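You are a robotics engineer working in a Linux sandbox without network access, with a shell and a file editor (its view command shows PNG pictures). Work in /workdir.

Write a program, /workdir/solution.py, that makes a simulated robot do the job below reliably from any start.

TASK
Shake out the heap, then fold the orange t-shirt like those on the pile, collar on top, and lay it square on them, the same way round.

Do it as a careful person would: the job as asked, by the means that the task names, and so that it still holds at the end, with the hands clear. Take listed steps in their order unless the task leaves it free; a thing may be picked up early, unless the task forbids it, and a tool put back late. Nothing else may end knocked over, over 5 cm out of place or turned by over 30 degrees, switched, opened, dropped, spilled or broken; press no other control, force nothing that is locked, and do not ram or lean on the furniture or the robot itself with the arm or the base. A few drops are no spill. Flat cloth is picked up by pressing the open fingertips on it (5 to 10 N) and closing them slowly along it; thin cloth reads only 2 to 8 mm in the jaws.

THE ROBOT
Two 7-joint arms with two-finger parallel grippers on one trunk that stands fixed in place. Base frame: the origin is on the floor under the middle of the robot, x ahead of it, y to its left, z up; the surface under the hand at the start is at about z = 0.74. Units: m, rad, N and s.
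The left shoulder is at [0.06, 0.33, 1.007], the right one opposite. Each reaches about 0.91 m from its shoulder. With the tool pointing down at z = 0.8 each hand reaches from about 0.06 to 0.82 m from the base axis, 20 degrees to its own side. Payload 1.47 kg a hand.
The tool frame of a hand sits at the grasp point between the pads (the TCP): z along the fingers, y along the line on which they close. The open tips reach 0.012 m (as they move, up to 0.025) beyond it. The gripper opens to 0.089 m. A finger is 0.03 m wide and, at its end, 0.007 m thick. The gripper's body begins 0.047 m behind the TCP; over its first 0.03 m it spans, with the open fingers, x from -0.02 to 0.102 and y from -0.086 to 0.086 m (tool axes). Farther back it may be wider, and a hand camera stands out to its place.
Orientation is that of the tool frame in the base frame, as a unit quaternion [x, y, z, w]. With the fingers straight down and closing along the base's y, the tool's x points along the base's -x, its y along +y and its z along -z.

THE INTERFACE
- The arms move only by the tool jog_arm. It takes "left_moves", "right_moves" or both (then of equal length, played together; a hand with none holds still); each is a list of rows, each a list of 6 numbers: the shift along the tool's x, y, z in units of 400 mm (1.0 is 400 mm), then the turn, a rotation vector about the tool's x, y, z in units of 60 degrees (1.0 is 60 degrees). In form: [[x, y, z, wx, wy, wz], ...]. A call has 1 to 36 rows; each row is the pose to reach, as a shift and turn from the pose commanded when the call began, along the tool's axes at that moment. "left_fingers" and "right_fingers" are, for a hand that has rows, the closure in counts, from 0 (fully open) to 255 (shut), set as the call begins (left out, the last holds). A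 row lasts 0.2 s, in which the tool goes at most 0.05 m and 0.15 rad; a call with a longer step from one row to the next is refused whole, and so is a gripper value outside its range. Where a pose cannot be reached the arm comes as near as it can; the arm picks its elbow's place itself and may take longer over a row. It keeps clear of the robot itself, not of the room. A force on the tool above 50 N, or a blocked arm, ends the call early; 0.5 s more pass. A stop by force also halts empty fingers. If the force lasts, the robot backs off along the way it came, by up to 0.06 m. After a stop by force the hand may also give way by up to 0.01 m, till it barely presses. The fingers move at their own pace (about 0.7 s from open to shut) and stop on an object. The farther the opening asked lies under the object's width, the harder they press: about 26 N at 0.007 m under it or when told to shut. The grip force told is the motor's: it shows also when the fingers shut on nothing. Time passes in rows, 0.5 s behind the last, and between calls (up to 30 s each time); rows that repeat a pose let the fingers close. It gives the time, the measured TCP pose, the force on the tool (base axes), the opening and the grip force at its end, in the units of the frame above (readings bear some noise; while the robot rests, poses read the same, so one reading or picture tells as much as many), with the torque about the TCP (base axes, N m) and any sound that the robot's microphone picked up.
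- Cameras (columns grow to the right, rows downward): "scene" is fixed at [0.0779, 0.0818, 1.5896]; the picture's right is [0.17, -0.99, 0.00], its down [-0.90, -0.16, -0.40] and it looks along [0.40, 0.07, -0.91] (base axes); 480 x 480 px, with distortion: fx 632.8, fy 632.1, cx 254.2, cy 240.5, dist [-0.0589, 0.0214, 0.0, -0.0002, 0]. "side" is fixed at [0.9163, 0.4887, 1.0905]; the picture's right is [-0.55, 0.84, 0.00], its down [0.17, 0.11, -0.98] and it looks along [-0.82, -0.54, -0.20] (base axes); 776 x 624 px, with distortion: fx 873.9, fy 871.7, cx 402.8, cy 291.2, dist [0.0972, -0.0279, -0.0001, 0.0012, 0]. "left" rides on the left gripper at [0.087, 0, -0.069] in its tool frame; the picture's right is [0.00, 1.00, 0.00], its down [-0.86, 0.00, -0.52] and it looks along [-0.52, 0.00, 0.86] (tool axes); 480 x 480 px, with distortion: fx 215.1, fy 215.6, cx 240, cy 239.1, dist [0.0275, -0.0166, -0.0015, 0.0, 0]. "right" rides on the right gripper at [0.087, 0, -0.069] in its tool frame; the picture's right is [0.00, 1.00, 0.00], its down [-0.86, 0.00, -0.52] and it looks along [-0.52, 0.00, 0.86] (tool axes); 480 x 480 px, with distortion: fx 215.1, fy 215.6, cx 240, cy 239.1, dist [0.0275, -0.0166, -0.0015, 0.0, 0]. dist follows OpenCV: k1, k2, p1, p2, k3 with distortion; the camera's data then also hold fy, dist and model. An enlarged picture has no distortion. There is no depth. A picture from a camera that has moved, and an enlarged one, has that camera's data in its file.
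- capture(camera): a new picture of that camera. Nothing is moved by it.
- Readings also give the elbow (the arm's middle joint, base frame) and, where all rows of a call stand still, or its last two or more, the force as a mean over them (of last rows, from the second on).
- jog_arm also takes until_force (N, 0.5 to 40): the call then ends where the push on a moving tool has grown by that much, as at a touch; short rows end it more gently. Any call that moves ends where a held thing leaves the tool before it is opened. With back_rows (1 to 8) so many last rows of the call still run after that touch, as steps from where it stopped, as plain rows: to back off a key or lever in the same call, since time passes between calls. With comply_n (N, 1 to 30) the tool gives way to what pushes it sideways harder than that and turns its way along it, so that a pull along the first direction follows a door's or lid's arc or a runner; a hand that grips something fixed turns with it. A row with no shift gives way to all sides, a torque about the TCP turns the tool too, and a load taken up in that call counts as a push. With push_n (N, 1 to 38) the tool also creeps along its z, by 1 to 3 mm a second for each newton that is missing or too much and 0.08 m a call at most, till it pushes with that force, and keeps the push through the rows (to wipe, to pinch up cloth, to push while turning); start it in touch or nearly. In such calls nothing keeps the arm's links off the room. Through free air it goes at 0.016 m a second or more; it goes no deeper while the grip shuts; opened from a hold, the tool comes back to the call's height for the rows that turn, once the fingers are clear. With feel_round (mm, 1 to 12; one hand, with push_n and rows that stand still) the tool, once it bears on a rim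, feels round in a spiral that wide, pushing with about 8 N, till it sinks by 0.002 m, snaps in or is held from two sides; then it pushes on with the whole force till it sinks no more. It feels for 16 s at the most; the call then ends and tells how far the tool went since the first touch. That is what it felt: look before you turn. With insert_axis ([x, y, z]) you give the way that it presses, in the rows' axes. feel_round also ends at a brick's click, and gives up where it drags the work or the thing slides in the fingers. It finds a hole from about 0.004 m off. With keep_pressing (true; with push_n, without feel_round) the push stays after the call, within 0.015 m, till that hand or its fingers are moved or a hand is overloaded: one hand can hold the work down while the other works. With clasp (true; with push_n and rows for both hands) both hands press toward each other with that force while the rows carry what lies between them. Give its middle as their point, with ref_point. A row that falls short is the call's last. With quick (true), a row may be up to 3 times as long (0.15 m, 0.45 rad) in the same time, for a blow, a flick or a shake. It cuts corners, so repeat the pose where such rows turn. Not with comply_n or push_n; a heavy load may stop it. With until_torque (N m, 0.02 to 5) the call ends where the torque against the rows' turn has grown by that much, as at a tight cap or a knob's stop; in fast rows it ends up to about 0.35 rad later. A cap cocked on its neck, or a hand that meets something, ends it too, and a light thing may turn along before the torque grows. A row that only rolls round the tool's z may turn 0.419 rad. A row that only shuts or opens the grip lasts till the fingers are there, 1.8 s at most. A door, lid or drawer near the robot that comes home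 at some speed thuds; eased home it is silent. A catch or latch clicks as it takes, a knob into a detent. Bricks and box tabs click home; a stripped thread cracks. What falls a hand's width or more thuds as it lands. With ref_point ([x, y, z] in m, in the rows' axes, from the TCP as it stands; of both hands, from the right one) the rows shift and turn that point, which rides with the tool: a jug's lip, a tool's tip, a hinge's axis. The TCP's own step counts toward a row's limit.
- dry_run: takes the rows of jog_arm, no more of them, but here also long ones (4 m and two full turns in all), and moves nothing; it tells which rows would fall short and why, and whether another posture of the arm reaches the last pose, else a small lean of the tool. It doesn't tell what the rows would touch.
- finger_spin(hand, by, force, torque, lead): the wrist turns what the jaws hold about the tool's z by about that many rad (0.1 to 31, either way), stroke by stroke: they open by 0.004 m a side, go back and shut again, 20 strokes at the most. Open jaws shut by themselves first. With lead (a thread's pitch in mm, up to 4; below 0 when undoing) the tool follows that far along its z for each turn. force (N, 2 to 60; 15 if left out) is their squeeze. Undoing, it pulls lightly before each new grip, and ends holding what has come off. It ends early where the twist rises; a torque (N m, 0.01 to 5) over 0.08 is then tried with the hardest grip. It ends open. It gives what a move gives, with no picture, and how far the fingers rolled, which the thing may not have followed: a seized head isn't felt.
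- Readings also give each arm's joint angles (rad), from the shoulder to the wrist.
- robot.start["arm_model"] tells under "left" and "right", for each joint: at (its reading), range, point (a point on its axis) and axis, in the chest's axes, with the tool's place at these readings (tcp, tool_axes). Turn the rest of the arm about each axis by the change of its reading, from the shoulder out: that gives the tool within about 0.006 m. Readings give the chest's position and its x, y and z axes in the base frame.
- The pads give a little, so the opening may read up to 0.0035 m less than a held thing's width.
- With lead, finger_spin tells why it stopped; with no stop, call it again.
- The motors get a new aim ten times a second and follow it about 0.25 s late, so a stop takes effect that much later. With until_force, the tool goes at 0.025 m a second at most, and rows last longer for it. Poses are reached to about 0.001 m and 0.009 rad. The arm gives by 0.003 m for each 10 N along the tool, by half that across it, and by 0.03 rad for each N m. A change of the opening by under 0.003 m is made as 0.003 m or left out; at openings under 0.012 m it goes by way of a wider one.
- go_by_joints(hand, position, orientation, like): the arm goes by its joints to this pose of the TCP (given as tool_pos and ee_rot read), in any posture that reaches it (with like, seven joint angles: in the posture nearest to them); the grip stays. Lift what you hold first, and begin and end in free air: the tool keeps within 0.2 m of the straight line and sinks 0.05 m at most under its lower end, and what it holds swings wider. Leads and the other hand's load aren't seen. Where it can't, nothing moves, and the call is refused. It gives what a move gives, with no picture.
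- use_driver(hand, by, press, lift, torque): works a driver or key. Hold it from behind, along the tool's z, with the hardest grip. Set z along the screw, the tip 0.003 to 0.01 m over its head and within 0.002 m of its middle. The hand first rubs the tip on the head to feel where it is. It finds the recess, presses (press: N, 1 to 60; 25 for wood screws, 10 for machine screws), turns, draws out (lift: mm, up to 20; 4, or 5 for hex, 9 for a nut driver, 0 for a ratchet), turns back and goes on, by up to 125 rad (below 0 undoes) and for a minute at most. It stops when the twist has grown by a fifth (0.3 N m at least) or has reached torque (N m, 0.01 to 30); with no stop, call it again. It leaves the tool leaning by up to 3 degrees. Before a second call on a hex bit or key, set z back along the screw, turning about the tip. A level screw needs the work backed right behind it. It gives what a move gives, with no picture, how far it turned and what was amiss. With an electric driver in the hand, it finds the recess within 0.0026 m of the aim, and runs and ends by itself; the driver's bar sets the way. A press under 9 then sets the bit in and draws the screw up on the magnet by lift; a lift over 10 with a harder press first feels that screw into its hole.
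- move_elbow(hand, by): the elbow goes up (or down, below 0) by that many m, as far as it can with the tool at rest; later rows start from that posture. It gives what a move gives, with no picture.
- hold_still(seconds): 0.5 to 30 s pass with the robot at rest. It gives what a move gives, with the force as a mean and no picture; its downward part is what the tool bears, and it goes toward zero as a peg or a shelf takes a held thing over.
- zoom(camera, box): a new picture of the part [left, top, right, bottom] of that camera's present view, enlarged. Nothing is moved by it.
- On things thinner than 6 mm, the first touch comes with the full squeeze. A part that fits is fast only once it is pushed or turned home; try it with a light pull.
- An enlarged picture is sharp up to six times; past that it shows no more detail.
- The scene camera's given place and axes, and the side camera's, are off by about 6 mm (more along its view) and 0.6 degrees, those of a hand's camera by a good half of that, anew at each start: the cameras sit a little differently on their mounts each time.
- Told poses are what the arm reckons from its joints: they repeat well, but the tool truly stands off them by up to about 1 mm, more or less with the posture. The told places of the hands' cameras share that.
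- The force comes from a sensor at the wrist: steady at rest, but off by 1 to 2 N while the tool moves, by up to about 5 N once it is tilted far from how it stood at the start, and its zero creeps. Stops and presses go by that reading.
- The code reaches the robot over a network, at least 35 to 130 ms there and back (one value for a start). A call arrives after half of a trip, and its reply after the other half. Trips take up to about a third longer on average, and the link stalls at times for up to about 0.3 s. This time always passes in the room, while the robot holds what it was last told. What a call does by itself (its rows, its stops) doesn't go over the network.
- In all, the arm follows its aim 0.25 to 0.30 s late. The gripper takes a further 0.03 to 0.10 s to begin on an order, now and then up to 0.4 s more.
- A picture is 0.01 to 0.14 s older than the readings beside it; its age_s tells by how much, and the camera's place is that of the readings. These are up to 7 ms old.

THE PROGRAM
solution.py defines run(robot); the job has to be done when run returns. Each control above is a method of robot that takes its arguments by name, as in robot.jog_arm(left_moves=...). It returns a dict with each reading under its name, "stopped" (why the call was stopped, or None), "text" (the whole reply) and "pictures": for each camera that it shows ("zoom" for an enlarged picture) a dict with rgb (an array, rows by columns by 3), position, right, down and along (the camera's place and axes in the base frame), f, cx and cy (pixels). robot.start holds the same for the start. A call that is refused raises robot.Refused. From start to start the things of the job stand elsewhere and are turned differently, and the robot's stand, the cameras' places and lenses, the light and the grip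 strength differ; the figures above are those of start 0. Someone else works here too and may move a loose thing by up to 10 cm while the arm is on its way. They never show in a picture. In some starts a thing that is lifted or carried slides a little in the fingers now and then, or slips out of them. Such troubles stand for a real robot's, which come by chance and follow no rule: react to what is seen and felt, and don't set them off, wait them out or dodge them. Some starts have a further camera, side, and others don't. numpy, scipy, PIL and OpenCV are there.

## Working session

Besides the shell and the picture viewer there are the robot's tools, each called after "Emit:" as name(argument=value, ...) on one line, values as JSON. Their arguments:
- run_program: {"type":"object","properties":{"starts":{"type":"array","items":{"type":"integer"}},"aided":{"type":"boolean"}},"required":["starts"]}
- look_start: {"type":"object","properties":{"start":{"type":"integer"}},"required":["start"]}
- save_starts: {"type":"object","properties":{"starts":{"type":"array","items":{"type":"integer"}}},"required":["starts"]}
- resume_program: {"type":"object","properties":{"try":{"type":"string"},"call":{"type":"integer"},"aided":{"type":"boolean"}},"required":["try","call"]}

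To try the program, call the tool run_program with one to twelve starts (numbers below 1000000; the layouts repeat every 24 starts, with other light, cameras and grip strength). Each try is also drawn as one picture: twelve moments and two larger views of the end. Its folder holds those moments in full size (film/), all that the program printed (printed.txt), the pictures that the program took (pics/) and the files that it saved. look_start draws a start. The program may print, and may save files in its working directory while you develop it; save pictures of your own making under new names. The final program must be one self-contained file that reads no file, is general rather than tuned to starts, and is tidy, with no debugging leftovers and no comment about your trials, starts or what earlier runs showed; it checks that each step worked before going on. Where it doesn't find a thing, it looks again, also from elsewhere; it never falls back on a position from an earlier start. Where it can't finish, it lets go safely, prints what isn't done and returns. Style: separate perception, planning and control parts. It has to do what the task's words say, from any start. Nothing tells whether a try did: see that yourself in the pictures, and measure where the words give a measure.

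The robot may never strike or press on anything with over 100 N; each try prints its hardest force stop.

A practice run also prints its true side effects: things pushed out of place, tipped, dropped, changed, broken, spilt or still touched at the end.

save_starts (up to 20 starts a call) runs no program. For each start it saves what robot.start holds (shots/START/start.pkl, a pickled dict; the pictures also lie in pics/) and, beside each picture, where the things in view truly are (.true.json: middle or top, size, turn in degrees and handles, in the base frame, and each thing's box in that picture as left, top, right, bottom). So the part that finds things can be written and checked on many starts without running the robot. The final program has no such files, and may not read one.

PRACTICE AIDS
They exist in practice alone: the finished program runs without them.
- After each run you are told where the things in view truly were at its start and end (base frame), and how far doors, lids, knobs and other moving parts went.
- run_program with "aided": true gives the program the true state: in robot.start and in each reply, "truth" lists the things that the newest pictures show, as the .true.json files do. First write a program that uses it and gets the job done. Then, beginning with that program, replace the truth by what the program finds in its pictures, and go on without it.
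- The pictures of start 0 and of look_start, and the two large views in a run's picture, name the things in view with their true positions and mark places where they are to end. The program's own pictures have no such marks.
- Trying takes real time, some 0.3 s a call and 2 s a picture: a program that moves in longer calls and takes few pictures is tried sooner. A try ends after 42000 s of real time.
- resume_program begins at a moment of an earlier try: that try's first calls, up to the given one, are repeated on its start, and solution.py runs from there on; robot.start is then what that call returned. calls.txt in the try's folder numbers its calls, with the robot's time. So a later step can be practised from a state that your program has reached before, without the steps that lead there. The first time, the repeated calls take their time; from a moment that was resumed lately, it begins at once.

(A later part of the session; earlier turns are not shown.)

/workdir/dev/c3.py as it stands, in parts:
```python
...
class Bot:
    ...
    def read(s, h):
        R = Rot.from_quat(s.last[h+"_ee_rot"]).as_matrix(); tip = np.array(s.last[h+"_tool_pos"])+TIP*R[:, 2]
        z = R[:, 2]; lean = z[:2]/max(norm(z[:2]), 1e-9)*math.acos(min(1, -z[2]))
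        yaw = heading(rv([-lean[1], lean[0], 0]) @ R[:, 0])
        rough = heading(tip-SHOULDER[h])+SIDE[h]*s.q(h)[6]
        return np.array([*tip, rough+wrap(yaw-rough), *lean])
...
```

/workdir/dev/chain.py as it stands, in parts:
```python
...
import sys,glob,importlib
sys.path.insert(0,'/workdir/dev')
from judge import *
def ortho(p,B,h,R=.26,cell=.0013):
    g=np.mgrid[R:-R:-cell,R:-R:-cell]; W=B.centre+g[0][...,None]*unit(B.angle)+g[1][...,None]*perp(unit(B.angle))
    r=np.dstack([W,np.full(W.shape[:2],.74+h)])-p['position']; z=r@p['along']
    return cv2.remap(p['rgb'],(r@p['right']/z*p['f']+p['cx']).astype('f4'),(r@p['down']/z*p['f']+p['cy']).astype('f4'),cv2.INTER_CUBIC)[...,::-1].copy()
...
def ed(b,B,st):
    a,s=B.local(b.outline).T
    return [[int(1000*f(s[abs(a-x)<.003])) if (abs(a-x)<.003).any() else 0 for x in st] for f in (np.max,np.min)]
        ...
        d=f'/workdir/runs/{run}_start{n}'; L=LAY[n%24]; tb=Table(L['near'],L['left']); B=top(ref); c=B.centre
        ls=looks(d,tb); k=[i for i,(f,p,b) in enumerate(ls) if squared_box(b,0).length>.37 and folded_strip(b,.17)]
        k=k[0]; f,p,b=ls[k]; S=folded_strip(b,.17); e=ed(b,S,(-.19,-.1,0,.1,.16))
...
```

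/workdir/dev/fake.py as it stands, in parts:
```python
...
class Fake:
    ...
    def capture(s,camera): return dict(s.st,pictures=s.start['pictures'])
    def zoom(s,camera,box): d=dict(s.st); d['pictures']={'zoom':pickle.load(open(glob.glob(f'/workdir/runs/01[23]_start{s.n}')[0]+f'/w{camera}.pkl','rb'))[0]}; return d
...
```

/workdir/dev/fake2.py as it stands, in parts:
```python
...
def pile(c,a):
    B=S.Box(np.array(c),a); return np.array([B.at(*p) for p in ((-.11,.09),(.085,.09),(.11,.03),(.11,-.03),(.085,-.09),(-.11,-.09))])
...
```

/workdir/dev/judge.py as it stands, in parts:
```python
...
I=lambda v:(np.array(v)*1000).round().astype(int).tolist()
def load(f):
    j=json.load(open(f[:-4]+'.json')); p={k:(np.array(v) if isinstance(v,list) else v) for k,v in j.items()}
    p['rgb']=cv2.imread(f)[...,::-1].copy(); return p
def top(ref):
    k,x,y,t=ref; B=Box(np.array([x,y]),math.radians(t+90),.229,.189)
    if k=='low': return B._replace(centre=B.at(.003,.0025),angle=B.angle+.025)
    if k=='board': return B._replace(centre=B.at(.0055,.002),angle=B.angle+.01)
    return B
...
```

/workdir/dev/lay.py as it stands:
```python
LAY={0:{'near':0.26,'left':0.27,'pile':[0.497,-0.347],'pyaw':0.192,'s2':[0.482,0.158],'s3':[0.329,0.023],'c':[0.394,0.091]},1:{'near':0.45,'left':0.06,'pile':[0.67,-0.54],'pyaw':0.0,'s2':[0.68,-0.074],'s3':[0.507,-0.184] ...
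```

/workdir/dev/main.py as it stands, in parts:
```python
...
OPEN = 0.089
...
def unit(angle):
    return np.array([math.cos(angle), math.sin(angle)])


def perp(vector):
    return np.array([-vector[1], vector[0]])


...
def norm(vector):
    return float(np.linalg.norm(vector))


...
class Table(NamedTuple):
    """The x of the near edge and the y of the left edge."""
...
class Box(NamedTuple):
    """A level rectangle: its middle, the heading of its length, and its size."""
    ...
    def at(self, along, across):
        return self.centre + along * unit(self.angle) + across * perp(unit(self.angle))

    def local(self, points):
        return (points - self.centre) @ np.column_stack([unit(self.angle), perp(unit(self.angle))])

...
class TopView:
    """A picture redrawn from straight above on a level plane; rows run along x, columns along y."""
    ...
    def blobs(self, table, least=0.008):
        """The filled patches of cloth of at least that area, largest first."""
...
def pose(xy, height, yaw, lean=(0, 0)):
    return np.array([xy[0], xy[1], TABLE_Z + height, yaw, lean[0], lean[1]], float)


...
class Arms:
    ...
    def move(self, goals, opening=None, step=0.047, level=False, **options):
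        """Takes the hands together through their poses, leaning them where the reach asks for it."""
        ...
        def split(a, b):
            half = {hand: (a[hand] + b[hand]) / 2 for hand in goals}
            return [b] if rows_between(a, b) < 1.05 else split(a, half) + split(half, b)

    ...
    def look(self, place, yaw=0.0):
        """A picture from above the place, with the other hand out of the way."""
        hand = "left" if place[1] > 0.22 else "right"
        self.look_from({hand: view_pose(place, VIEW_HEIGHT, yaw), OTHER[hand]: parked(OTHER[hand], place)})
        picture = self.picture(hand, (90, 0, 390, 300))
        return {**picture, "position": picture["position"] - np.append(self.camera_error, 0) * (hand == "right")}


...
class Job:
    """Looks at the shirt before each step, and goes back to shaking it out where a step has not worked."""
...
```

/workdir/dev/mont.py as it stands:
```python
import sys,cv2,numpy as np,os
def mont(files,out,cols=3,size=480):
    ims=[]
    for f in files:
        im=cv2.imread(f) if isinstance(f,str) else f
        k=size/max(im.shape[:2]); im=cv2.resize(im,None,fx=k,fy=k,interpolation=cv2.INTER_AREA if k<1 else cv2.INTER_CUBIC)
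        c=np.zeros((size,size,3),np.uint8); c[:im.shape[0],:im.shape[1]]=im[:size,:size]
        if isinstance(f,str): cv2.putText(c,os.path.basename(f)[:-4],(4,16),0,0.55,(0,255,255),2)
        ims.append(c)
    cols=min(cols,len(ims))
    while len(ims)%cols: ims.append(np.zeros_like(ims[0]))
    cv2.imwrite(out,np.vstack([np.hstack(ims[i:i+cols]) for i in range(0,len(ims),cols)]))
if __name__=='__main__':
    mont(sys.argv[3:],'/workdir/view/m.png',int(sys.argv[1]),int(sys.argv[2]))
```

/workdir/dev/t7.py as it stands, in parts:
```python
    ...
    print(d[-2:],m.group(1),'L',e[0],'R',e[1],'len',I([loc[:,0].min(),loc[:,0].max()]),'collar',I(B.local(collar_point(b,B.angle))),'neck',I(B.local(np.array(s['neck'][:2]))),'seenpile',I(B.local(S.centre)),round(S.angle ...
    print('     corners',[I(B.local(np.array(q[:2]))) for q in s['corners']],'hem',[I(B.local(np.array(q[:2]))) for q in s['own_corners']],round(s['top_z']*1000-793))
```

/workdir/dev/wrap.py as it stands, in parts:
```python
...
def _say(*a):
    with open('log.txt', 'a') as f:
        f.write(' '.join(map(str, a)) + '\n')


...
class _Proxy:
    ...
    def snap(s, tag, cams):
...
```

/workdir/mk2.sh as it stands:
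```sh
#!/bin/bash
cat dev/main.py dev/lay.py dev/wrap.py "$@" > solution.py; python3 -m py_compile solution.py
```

Emit:
run_program(starts=[96000,96001,96002,96003,96006,96008,96010,96011,96013,96019,96021,96022], aided=false)

```text
start 96000: the program ran to its end; ended at 236 s after 109 calls; force stops 0; side effects: none; picture: runs/026_start96000/film.png
truly, at the start (base frame, m): orange t-shirt middle [0.394, 0.091, 0.772], its own corners (two of the hem, then the upper outer ends) [[0.414, 0.014, 0.741], [0.392, 0.084, 0.741], [0.482, 0.158, 0.741], [0.329, 0.023, 0.741]], the middle of its top edge [0.401, 0.178, 0.745], 21% lying open; folded orange t-shirt middle [0.497, -0.347, 0.783], turned -79.0 degrees; folded orange t-shirt middle [0.495, -0.351, 0.762], turned -80.0 degrees; pile board middle [0.492, -0.351, 0.746], turned -80.0 degrees
truly, at the end (base frame, m): orange t-shirt middle [0.485, -0.342, 0.808], its own corners (two of the hem, then the upper outer ends) [[0.585, -0.304, 0.795], [0.58, -0.347, 0.801], [0.514, -0.276, 0.812], [0.517, -0.385, 0.804]], the middle of its top edge [0.591, -0.315, 0.796], 24% lying open; folded orange t-shirt middle [0.497, -0.34, 0.783], turned -78.0 degrees; folded orange t-shirt middle [0.495, -0.344, 0.762], turned -79.0 degrees; pile board middle [0.492, -0.343, 0.746], turned -78.0 degrees
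The shirt lies folded on the pile.

start 96001: the program ran to its end; ended at 253 s after 107 calls; force stops 0; side effects: none; picture: runs/026_start96001/film.png
truly, at the start (base frame, m): orange t-shirt middle [0.583, -0.126, 0.772], its own corners (two of the hem, then the upper outer ends) [[0.59, -0.205, 0.741], [0.579, -0.133, 0.741], [0.68, -0.074, 0.741], [0.507, -0.184, 0.741]], the middle of its top edge [0.603, -0.042, 0.745], 20% lying open
truly, at the end (base frame, m): orange t-shirt middle [0.689, -0.482, 0.808], its own corners (two of the hem, then the upper outer ends) [[0.788, -0.434, 0.796], [0.787, -0.515, 0.816], [0.735, -0.449, 0.81], [0.723, -0.525, 0.817]], the middle of its top edge [0.799, -0.466, 0.797], 26% lying open; folded orange t-shirt middle [0.697, -0.48, 0.783], turned -82.0 degrees; folded orange t-shirt middle [0.695, -0.484, 0.762], turned -83.0 degrees; pile board middle [0.692, -0.483, 0.746], turned -83.0 degrees
The shirt lies folded on the pile.

start 96002: the program ran to its end; ended at 238 s after 109 calls; force stops 0; side effects: none; picture: runs/026_start96002/film.png
truly, at the start (base frame, m): orange t-shirt middle [0.481, -0.057, 0.772], its own corners (two of the hem, then the upper outer ends) [[0.48, -0.137, 0.741], [0.477, -0.064, 0.741], [0.583, -0.015, 0.741], [0.4, -0.107, 0.741]], the middle of its top edge [0.509, 0.025, 0.745], 21% lying open; folded orange t-shirt middle [0.553, -0.487, 0.783], turned -119.0 degrees
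truly, at the end (base frame, m): orange t-shirt middle [0.546, -0.469, 0.809], its own corners (two of the hem, then the upper outer ends) [[0.661, -0.469, 0.807], [0.623, -0.526, 0.8], [0.581, -0.475, 0.812], [0.576, -0.503, 0.802]], the middle of its top edge [0.642, -0.526, 0.795], 26% lying open; folded orange t-shirt middle [0.553, -0.479, 0.783], turned -119.0 degrees; folded orange t-shirt middle [0.55, -0.48, 0.762], turned -120.0 degrees; pile board middle [0.547, -0.478, 0.746], turned -119.0 degrees
The shirt lies folded on the pile.

start 96003: the program ran to its end; ended at 247 s after 111 calls; force stops 0; side effects: none; picture: runs/026_start96003/film.png
truly, at the start (base frame, m): orange t-shirt middle [0.5, -0.076, 0.772], its own corners (two of the hem, then the upper outer ends) [[0.508, -0.154, 0.741], [0.496, -0.082, 0.741], [0.596, -0.022, 0.741], [0.425, -0.134, 0.741]], the middle of its top edge [0.518, 0.009, 0.745], 20% lying open
truly, at the end (base frame, m): orange t-shirt middle [0.497, -0.508, 0.808], its own corners (two of the hem, then the upper outer ends) [[0.596, -0.476, 0.807], [0.586, -0.573, 0.805], [0.533, -0.477, 0.807], [0.545, -0.531, 0.799]], the middle of its top edge [0.608, -0.537, 0.795], 27% lying open; folded orange t-shirt middle [0.507, -0.513, 0.783], turned -101.0 degrees; pile board middle [0.501, -0.514, 0.746], turned -102.0 degrees
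The shirt lies folded on the pile.

start 96006: the program ran to its end; ended at 262 s after 114 calls; force stops 0; side effects: none; picture: runs/026_start96006/film.png
truly, at the start (base frame, m): orange t-shirt middle [0.545, -0.043, 0.772], its own corners (two of the hem, then the upper outer ends) [[0.521, -0.118, 0.741], [0.54, -0.048, 0.741], [0.655, -0.033, 0.741], [0.454, -0.066, 0.741]], the middle of its top edge [0.597, 0.027, 0.745], 20% lying open
truly, at the end (base frame, m): orange t-shirt middle [0.572, -0.48, 0.808], its own corners (two of the hem, then the upper outer ends) [[0.668, -0.415, 0.795], [0.657, -0.515, 0.804], [0.631, -0.45, 0.814], [0.603, -0.509, 0.81]], the middle of its top edge [0.682, -0.487, 0.795], 27% lying open; folded orange t-shirt middle [0.58, -0.482, 0.783], turned -91.0 degrees; folded orange t-shirt middle [0.577, -0.485, 0.762], turned -92.0 degrees; pile board middle [0.574, -0.484, 0.746], turned -92.0 degrees
The shirt lies folded on the pile.

start 96008: the program ran to its end; ended at 249 s after 110 calls; force stops 0; side effects: none; picture: runs/026_start96008/film.png
truly, at the start (base frame, m): orange t-shirt middle [0.517, -0.058, 0.772], its own corners (two of the hem, then the upper outer ends) [[0.515, -0.138, 0.741], [0.513, -0.065, 0.741], [0.619, -0.017, 0.741], [0.436, -0.107, 0.741]], the middle of its top edge [0.546, 0.023, 0.745], 21% lying open; folded orange t-shirt middle [0.535, -0.471, 0.783], turned -72.0 degrees; folded orange t-shirt middle [0.533, -0.475, 0.762], turned -73.0 degrees; pile board middle [0.53, -0.475, 0.746], turned -73.0 degrees
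truly, at the end (base frame, m): orange t-shirt middle [0.525, -0.463, 0.809], its own corners (two of the hem, then the upper outer ends) [[0.599, -0.379, 0.8], [0.617, -0.447, 0.804], [0.55, -0.403, 0.823], [0.59, -0.49, 0.805]], the middle of its top edge [0.631, -0.433, 0.795], 25% lying open; folded orange t-shirt middle [0.533, -0.464, 0.783], turned -71.0 degrees; folded orange t-shirt middle [0.532, -0.468, 0.762], turned -72.0 degrees; pile board middle [0.529, -0.468, 0.746], turned -71.0 degrees
The shirt lies folded on the pile.

start 96010: the program ran to its end; ended at 239 s after 108 calls; force stops 0; side effects: none; picture: runs/026_start96010/film.png
truly, at the start (base frame, m): orange t-shirt middle [0.605, -0.088, 0.772], its own corners (two of the hem, then the upper outer ends) [[0.622, -0.165, 0.741], [0.603, -0.095, 0.741], [0.696, -0.024, 0.741], [0.537, -0.153, 0.741]], the middle of its top edge [0.615, -0.001, 0.745], 21% lying open; folded orange t-shirt middle [0.565, -0.483, 0.783], turned -73.0 degrees; folded orange t-shirt middle [0.563, -0.486, 0.762], turned -74.0 degrees; pile board middle [0.56, -0.487, 0.746], turned -73.0 degrees
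truly, at the end (base frame, m): orange t-shirt middle [0.556, -0.482, 0.811], its own corners (two of the hem, then the upper outer ends) [[0.632, -0.42, 0.798], [0.653, -0.491, 0.806], [0.57, -0.433, 0.825], [0.604, -0.513, 0.812]], the middle of its top edge [0.66, -0.449, 0.795], 25% lying open; folded orange t-shirt middle [0.564, -0.479, 0.783], turned -71.0 degrees; folded orange t-shirt middle [0.562, -0.483, 0.762], turned -73.0 degrees; pile board middle [0.559, -0.483, 0.746], turned -72.0 degrees
The shirt lies folded on the pile.

start 96011: the program ran to its end; ended at 238 s after 110 calls; force stops 0; side effects: none; picture: runs/026_start96011/film.png
truly, at the start (base frame, m): orange t-shirt middle [0.598, 0.012, 0.772], its own corners (two of the hem, then the upper outer ends) [[0.6, -0.067, 0.741], [0.594, 0.005, 0.741], [0.698, 0.059, 0.741], [0.519, -0.04, 0.741]], the middle of its top edge [0.623, 0.095, 0.745], 20% lying open
truly, at the end (base frame, m): orange t-shirt middle [0.645, -0.468, 0.81], its own corners (two of the hem, then the upper outer ends) [[0.74, -0.487, 0.795], [0.721, -0.513, 0.803], [0.706, -0.444, 0.825], [0.674, -0.532, 0.808]], the middle of its top edge [0.756, -0.49, 0.795], 26% lying open; folded orange t-shirt middle [0.652, -0.472, 0.783], turned -106.0 degrees; folded orange t-shirt middle [0.648, -0.474, 0.762], turned -107.0 degrees; pile board middle [0.646, -0.473, 0.746], turned -106.0 degrees
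The shirt lies folded on the pile.

start 96013: the program ran to its end; ended at 255 s after 108 calls; force stops 0; side effects: none; picture: runs/026_start96013/film.png
truly, at the start (base frame, m): orange t-shirt middle [0.509, -0.079, 0.772], its own corners (two of the hem, then the upper outer ends) [[0.543, -0.151, 0.741], [0.508, -0.086, 0.741], [0.582, 0.004, 0.741], [0.458, -0.158, 0.741]], the middle of its top edge [0.499, 0.007, 0.745], 20% lying open; folded orange t-shirt middle [0.551, -0.483, 0.783], turned -114.0 degrees; folded orange t-shirt middle [0.547, -0.485, 0.762], turned -115.0 degrees
truly, at the end (base frame, m): orange t-shirt middle [0.539, -0.468, 0.809], its own corners (two of the hem, then the upper outer ends) [[0.645, -0.462, 0.799], [0.602, -0.528, 0.797], [0.594, -0.469, 0.812], [0.571, -0.471, 0.814]], the middle of its top edge [0.64, -0.519, 0.795], 27% lying open; folded orange t-shirt middle [0.551, -0.476, 0.783], turned -113.0 degrees; folded orange t-shirt middle [0.547, -0.478, 0.762], turned -114.0 degrees; pile board middle [0.545, -0.476, 0.746], turned -113.0 degrees
The shirt lies folded on the pile.

start 96019: the program ran to its end; ended at 282 s after 124 calls; force stops 0; side effects: none; picture: runs/026_start96019/film.png
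truly, at the start (base frame, m): orange t-shirt middle [0.601, 0.385, 0.772], its own corners (two of the hem, then the upper outer ends) [[0.622, 0.308, 0.741], [0.599, 0.378, 0.741], [0.688, 0.453, 0.741], [0.537, 0.316, 0.741]], the middle of its top edge [0.607, 0.472, 0.745], 20% lying open; folded orange t-shirt middle [0.622, -0.086, 0.783], turned -74.0 degrees; folded orange t-shirt middle [0.62, -0.09, 0.762], turned -75.0 degrees; pile board middle [0.617, -0.09, 0.746], turned -75.0 degrees
truly, at the end (base frame, m): orange t-shirt middle [0.61, -0.089, 0.81], its own corners (two of the hem, then the upper outer ends) [[0.693, 0.005, 0.805], [0.707, -0.095, 0.801], [0.625, -0.043, 0.816], [0.655, -0.126, 0.803]], the middle of its top edge [0.714, -0.058, 0.795], 25% lying open; folded orange t-shirt middle [0.614, -0.087, 0.783], turned -73.0 degrees; folded orange t-shirt middle [0.612, -0.091, 0.762], turned -74.0 degrees; pile board middle [0.609, -0.092, 0.746], turned -73.0 degrees
The shirt lies folded on the pile.

start 96021: the program ran to its end; ended at 251 s after 108 calls; force stops 0; side effects: none; picture: runs/026_start96021/film.png
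truly, at the start (base frame, m): orange t-shirt middle [0.475, -0.125, 0.772], its own corners (two of the hem, then the upper outer ends) [[0.479, -0.204, 0.741], [0.471, -0.132, 0.741], [0.573, -0.076, 0.741], [0.398, -0.18, 0.741]], the middle of its top edge [0.497, -0.041, 0.745], 20% lying open; folded orange t-shirt middle [0.601, -0.629, 0.783], turned -88.0 degrees; folded orange t-shirt middle [0.599, -0.632, 0.762], turned -90.0 degrees; pile board middle [0.596, -0.632, 0.746], turned -89.0 degrees
truly, at the end (base frame, m): orange t-shirt middle [0.591, -0.629, 0.809], its own corners (two of the hem, then the upper outer ends) [[0.691, -0.563, 0.799], [0.696, -0.704, 0.804], [0.64, -0.603, 0.818], [0.609, -0.646, 0.808]], the middle of its top edge [0.697, -0.625, 0.795], 26% lying open; folded orange t-shirt middle [0.602, -0.626, 0.783], turned -86.0 degrees; folded orange t-shirt middle [0.599, -0.629, 0.762], turned -88.0 degrees; pile board middle [0.596, -0.628, 0.746], turned -87.0 degrees
The shirt lies folded on the pile.

start 96022: the program ran to its end; ended at 260 s after 108 calls; force stops 0; side effects: none; picture: runs/026_start96022/film.png
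truly, at the start (base frame, m): orange t-shirt middle [0.623, -0.131, 0.772], its own corners (two of the hem, then the upper outer ends) [[0.62, -0.21, 0.741], [0.619, -0.138, 0.741], [0.726, -0.092, 0.741], [0.541, -0.178, 0.741]], the middle of its top edge [0.654, -0.05, 0.745], 20% lying open
truly, at the end (base frame, m): orange t-shirt middle [0.616, -0.5, 0.809], its own corners (two of the hem, then the upper outer ends) [[0.721, -0.465, 0.799], [0.696, -0.557, 0.812], [0.665, -0.465, 0.816], [0.632, -0.526, 0.813]], the middle of its top edge [0.724, -0.52, 0.795], 26% lying open; folded orange t-shirt middle [0.628, -0.502, 0.783], turned -97.0 degrees; folded orange t-shirt middle [0.625, -0.504, 0.762], turned -98.0 degrees; pile board middle [0.622, -0.503, 0.746], turned -98.0 degrees
The shirt lies folded on the pile.
```

```bash
cd /workdir && cat > dev/truth026.py <<'EOF'
T={96000:(('top',.497,-.34,-78),(.591,-.315)),96001:(('top',.697,-.48,-82),(.799,-.466)),96002:(('top',.553,-.479,-119),(.642,-.526)),
96003:(('top',.507,-.513,-101),(.608,-.537)),96006:(('top',.58,-.482,-91),(.682,-.487)),96008:(('top',.533,-.464,-71),(.631,-.433)),
96010:(('top',.564,-.479,-71),(.66,-.449)),96011:(('top',.652,-.472,-106),(.756,-.49)),96013:(('top',.551,-.476,-113),(.64,-.519)),
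96019:(('top',.614,-.087,-73),(.714,-.058)),96021:(('top',.602,-.626,-86),(.697,-.625)),96022:(('top',.628,-.502,-97),(.724,-.52))}
EOF
sed -i 's/folded_strip(b,.17)/folded_strip(b,.165)/g' dev/chain.py dev/chain2.py; python3 dev/chain2.py 026 | head -15; python3 dev/judge.py 026
```

```text
      n   pileW    drag    col0   left1 restHem restMid  stripW      sL      sR   spine      fL      fR       W   pfill    fill
  96000     179      30       0      81     246     244     155      75      83     158      85      90     177      92      89
  96001     175      51       0      84     235     234     166      77      82     160      93      95     188      92      87
  96002     179      42      -1      82     242     241     155      80      79     164     103      89     193      91      85
  96003     179      47       0      82     243     242     161      85      77     161      99      84     185      91      88
  96006     175      38       0      76     239     237     154      67      86     159     101      91     198      92      82
  96008     178      45       0      80     246     245     154      86      74     159      95      83     180      92      89
  96010     176      67       0      82     242     238     162      80      82     158      91      86     179      92      87
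  96011     173      39       0      79     234     234     154      73      82     156      81      94     177      91      88
  96013     178      52       0      77     243     241     151      85      79     160     101      91     195      91      82
  96019     177      30       0      84     246     242     155      81      76     155      92      85     179      91      87
  96021     174      49       0      88     226     231     164      82      79     162      94      94     190      92      87
  96022     180      30       0      93     248     248     163      90      76     163     100      85     188      91      88
96009.7   176.9    43.3    -0.1    82.3   240.8   239.8   157.8    80.1    79.6   159.6    94.6    88.9   185.8    91.5    86.6
    7.5     2.2    10.5     0.3     4.5     6.1     4.8     4.8     6.1     3.4     2.6     6.5     4.1     7.0     0.5     2.3
96000 size [228, 177] ends [-118, 110] sides [98, -79] L [85, 91, 96, 97] R [-73, -76, -78, -78] neck [97, 5] turn 1.8 fill 0.9
96001 size [228, 188] ends [-117, 110] sides [99, -89] L [82, 88, 96, 99] R [-78, -82, -89, -85] neck [103, 0] turn 0.8 fill 0.88
96002 size [233, 193] ends [-115, 118] sides [106, -86] L [84, 90, 102, 106] R [-80, -83, -85, -86] neck [101, 2] turn 3.9 fill 0.86
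96003 size [237, 185] ends [-120, 117] sides [99, -86] L [82, 91, 98, 91] R [-79, -81, -85, -84] neck [104, -4] turn 2.1 fill 0.88
96006 size [228, 198] ends [-124, 104] sides [103, -95] L [78, 88, 99, 90] R [-81, -83, -88, -93] neck [102, -3] turn 3.0 fill 0.82
96008 size [226, 180] ends [-116, 110] sides [93, -86] L [80, 86, 93, 91] R [-79, -81, -84, -85] neck [103, -3] turn 1.8 fill 0.89
96010 size [225, 179] ends [-112, 113] sides [89, -90] L [77, 83, 88, 86] R [-81, -85, -88, -89] neck [101, -3] turn 0.2 fill 0.88
96011 size [228, 177] ends [-119, 109] sides [90, -87] L [74, 85, 87, 90] R [-82, -84, -85, -83] neck [105, 11] turn 1.6 fill 0.89
96013 size [234, 195] ends [-130, 104] sides [99, -97] L [79, 88, 95, 96] R [-81, -83, -93, -96] neck [99, -5] turn 0.9 fill 0.83
96019 size [226, 179] ends [-109, 117] sides [91, -88] L [75, 82, 88, 89] R [-80, -83, -84, -88] neck [104, -2] turn 1.3 fill 0.88
96021 size [226, 190] ends [-122, 103] sides [93, -97] L [83, 86, 92, 92] R [-79, -91, -96, -96] neck [95, -6] turn -1.0 fill 0.87
96022 size [231, 188] ends [-116, 115] sides [102, -86] L [89, 94, 99, 100] R [-74, -83, -85, -85] neck [97, -6] turn 0.2 fill 0.88
```

View /workdir/view/m.png

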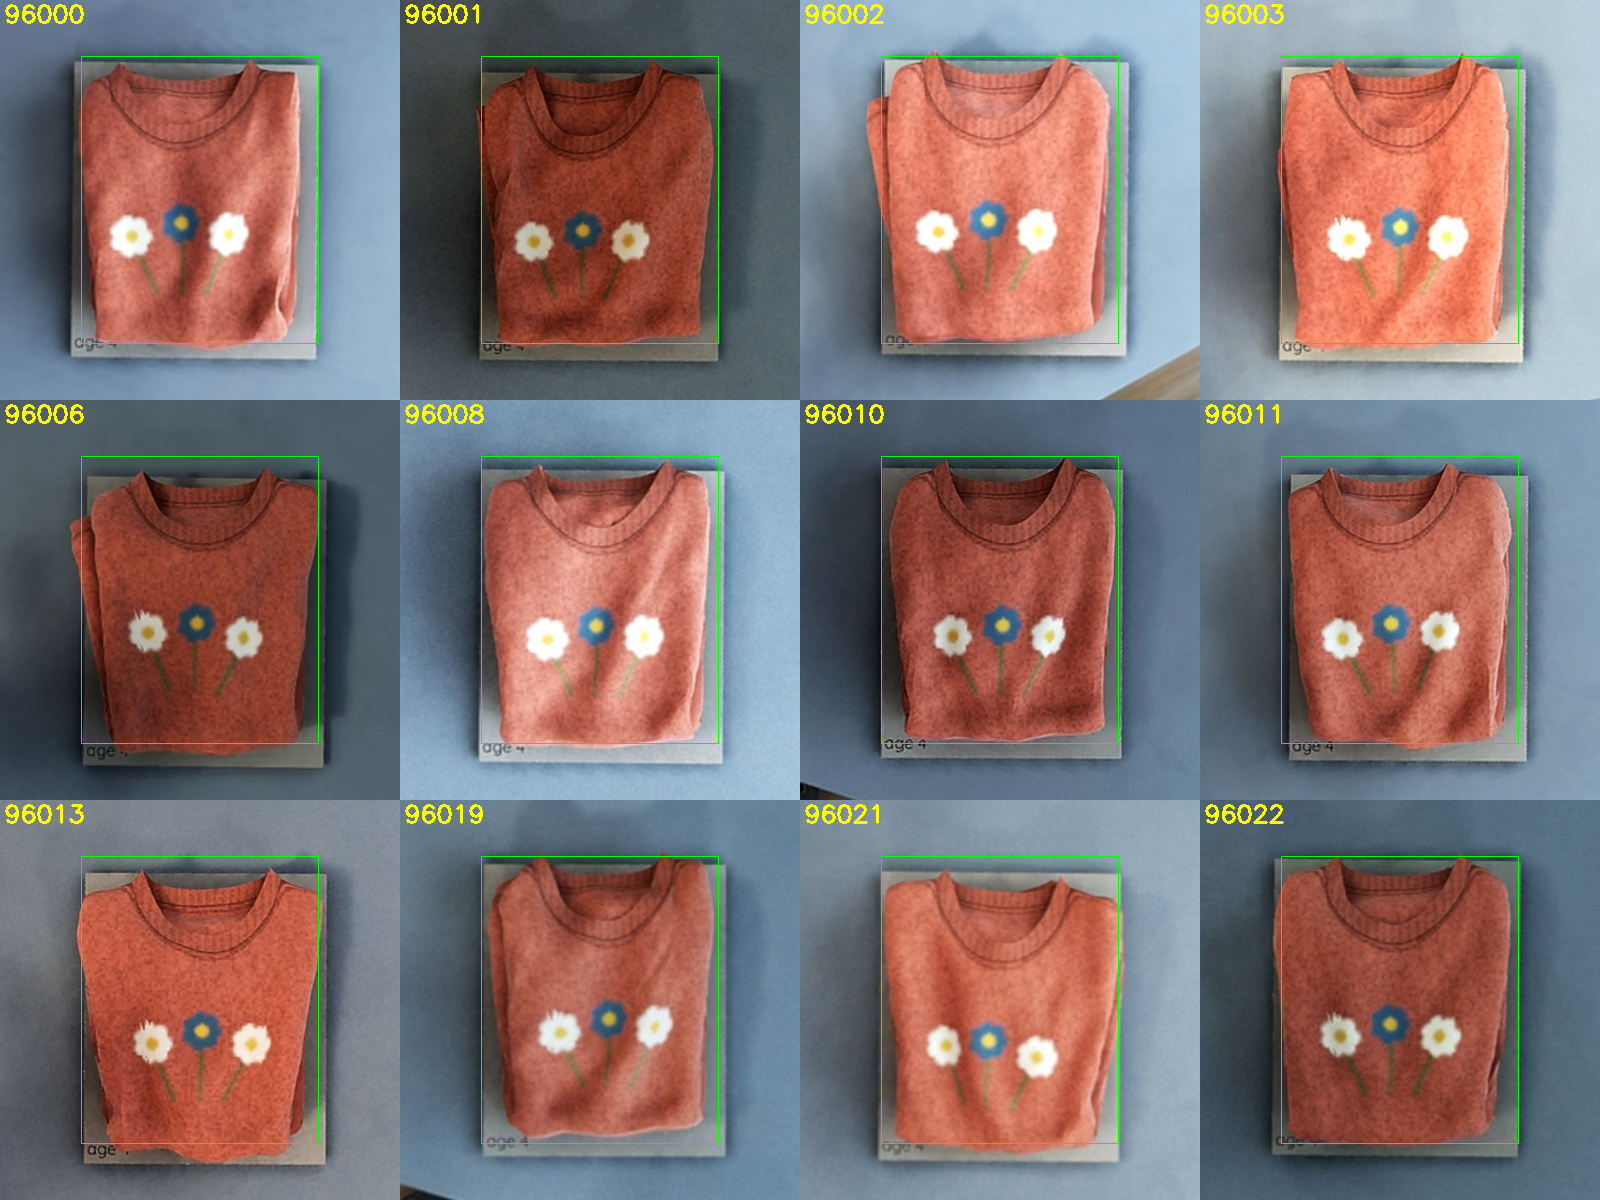

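```bash
cd /workdir
tail -14 runs/026_start96006/calls.txt; tail -12 runs/026_start96002/calls.txt | tr '\n' ';'
cat > dev/x27.py <<'EOF'


def side_push(pile, top, side, tilt, along, inner):
    out = side * perp(unit(pile.angle))
    def make(clear, height=0.0):
        place = pile.at(along, side * (inner + 0.015 * math.cos(tilt) + clear))
        return pose(place, top + 0.002 - 0.015 * math.sin(tilt) - 0.006 + height, pile.angle + side * math.pi / 2, -tilt * out)
    return make


def run(robot):
    proxy = _Proxy(robot); proxy.side = False; proxy.film = False
    try:
        job = Job(proxy); arms = job.arms
        L = LAY[START % 24]; job.table = Table(L['near'], L['left']); job.top = 0.053
        P = [x for x in robot.start['truth'] if x['name'].startswith(('folded', 'pile'))]; P = max(P, key=lambda x: x['centre'][2])
        job.pile = pile = Box(np.array(P['centre'][:2]), math.radians(P['yaw'] + 90), .22, .178)
        if P['name'].startswith('pile'):
            job.pile = pile = pile._replace(centre=pile.at(.0055, .002))
        _say(pile, P)
        arms.look(pile.centre)
        for side in SIDES:
            make = side_push(pile, job.top, side, TILT, ALONG, INNER)
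            arms.move({"right": [make(0.035, 0.12), make(0.035)]}, OPENING, level=True)
            arms.move({"right": make(0)}, step=STEP, level=True)
            proxy.snap(f'push{side}', ['scene', 'right'])
            arms.move({"right": [make(0.03), make(0.03, 0.1)]}, level=True)
            arms.look(pile.centre)
        arms.move({"right": pose(pile.at(0, -0.2), 0.13, pile.angle - 1.57, 0.45 * perp(unit(pile.angle)))}, OPEN)
        cv2.imwrite('sideview_right.jpg', robot.zoom(camera='right', box=[90, 20, 390, 320])['pictures']['zoom']['rgb'][..., ::-1])
    except Exception:
        _say('TROUBLE', _tb.format_exc()[-700:])


EOF
cat > dev/sq.py <<'EOF'
"""before/after of side pushes: python3 dev/sq.py dirs"""
import sys,glob,pickle
sys.path.insert(0,'/workdir/dev')
from chain import *
ims=[]
for d in sys.argv[1:]:
    n=int(d.split('start')[1].split('_')[0]); L=LAY[n%24]; tb=Table(L['near'],L['left'])
    for f in sorted(glob.glob(d+'/v*.pkl')):
        p,t=pickle.load(open(f,'rb')); P=max([x for x in t if x['name'].startswith(('folded','pile'))],key=lambda x:x['centre'][2]); s=[x for x in t if x['name']=='orange t-shirt'][0]
        B=top(('top' if P['centre'][2]>.775 else 'low' if P['centre'][2]>.755 else 'board',*P['centre'][:2],P['yaw'])); c=B.centre
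        b=min(TopView(p,c-.33,c+.33,.068).blobs(tb),key=lambda b:norm(b.centre-c)); loc=B.local(b.outline)
        print(d[5:],f[-7:-4],I(np.ptp(loc,axis=0)),ed(b,B,(-.09,-.03,.02,.05,.075)),'neck',I(B.local(np.array(s['neck'][:2]))),'hem',[I(B.local(np.array(q[:2]))) for q in s['own_corners'][:2]],'z',round(s['top_z']*1000-793),P['centre'][:2])
        ims.append(ortho(p,B,.068,.15,.001))
    ims+=[f for f in [d+'/sideview_right.jpg'] if glob.glob(f)]
mont(ims,'/workdir/view/m.png',4,300)
EOF
echo 'START, SIDES, TILT, ALONG, INNER, OPENING, STEP = 96006, (1, -1), 0.2, 0.04, 0.084, 0.06, 0.01' > dev/x27v.py; ./mk2.sh dev/x27.py dev/x27v.py
```

```text
101 225.9 s jog_arm
102 226.7 s jog_arm
103 232.5 s jog_arm
104 236.6 s jog_arm
105 240.2 s jog_arm
106 242.1 s jog_arm
107 243.3 s jog_arm
108 247.3 s jog_arm
109 247.3 s zoom
110 251.6 s jog_arm
111 255.5 s jog_arm
112 257.7 s jog_arm
113 261.7 s jog_arm
114 261.7 s zoom
98 212.1 s jog_arm;99 216.4 s jog_arm;100 220.0 s jog_arm;101 221.0 s jog_arm;102 222.3 s jog_arm;103 225.7 s jog_arm;104 225.8 s zoom;105 229.8 s jog_arm;106 233.1 s jog_arm;107 234.6 s jog_arm;108 238.0 s jog_arm;109 238.0 s zoom;
```

```bash
cd /workdir && python3 - <<'EOF'
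s=open('dev/x27.py').read()
s=s.replace("        job = Job(proxy); arms","        proxy.start = dict(robot.hold_still(seconds=0.5)); truth = robot.capture(camera='right')['truth']\n        job = Job(proxy); arms").replace("robot.start['truth']","truth")
open('dev/x27.py','w').write(s)
EOF
./mk2.sh dev/x27.py dev/x27v.py
```

```text
(no output)
```

Emit:
resume_program(try="026_start96006", call=109, aided=true)

```text
start 96006: the program ran to its end; ended at 275 s after 20 calls; force stops 0; side effects: tee board was pushed out of place; picture: runs/027_start96006/film.png
truly, at the start (base frame, m): orange t-shirt middle [0.545, -0.043, 0.772], its own corners (two of the hem, then the upper outer ends) [[0.521, -0.118, 0.741], [0.54, -0.048, 0.741], [0.655, -0.033, 0.741], [0.454, -0.066, 0.741]], the middle of its top edge [0.597, 0.027, 0.745], 20% lying open
truly, at the end (base frame, m): orange t-shirt middle [0.566, -0.236, 0.808], its own corners (two of the hem, then the upper outer ends) [[0.664, -0.175, 0.795], [0.65, -0.273, 0.804], [0.625, -0.208, 0.814], [0.596, -0.266, 0.81]], the middle of its top edge [0.676, -0.246, 0.795], 26% lying open; folded orange t-shirt middle [0.573, -0.239, 0.783], turned -92.0 degrees; folded orange t-shirt middle [0.571, -0.242, 0.762], turned -93.0 degrees; pile board middle [0.569, -0.238, 0.746], turned -92.0 degrees
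```

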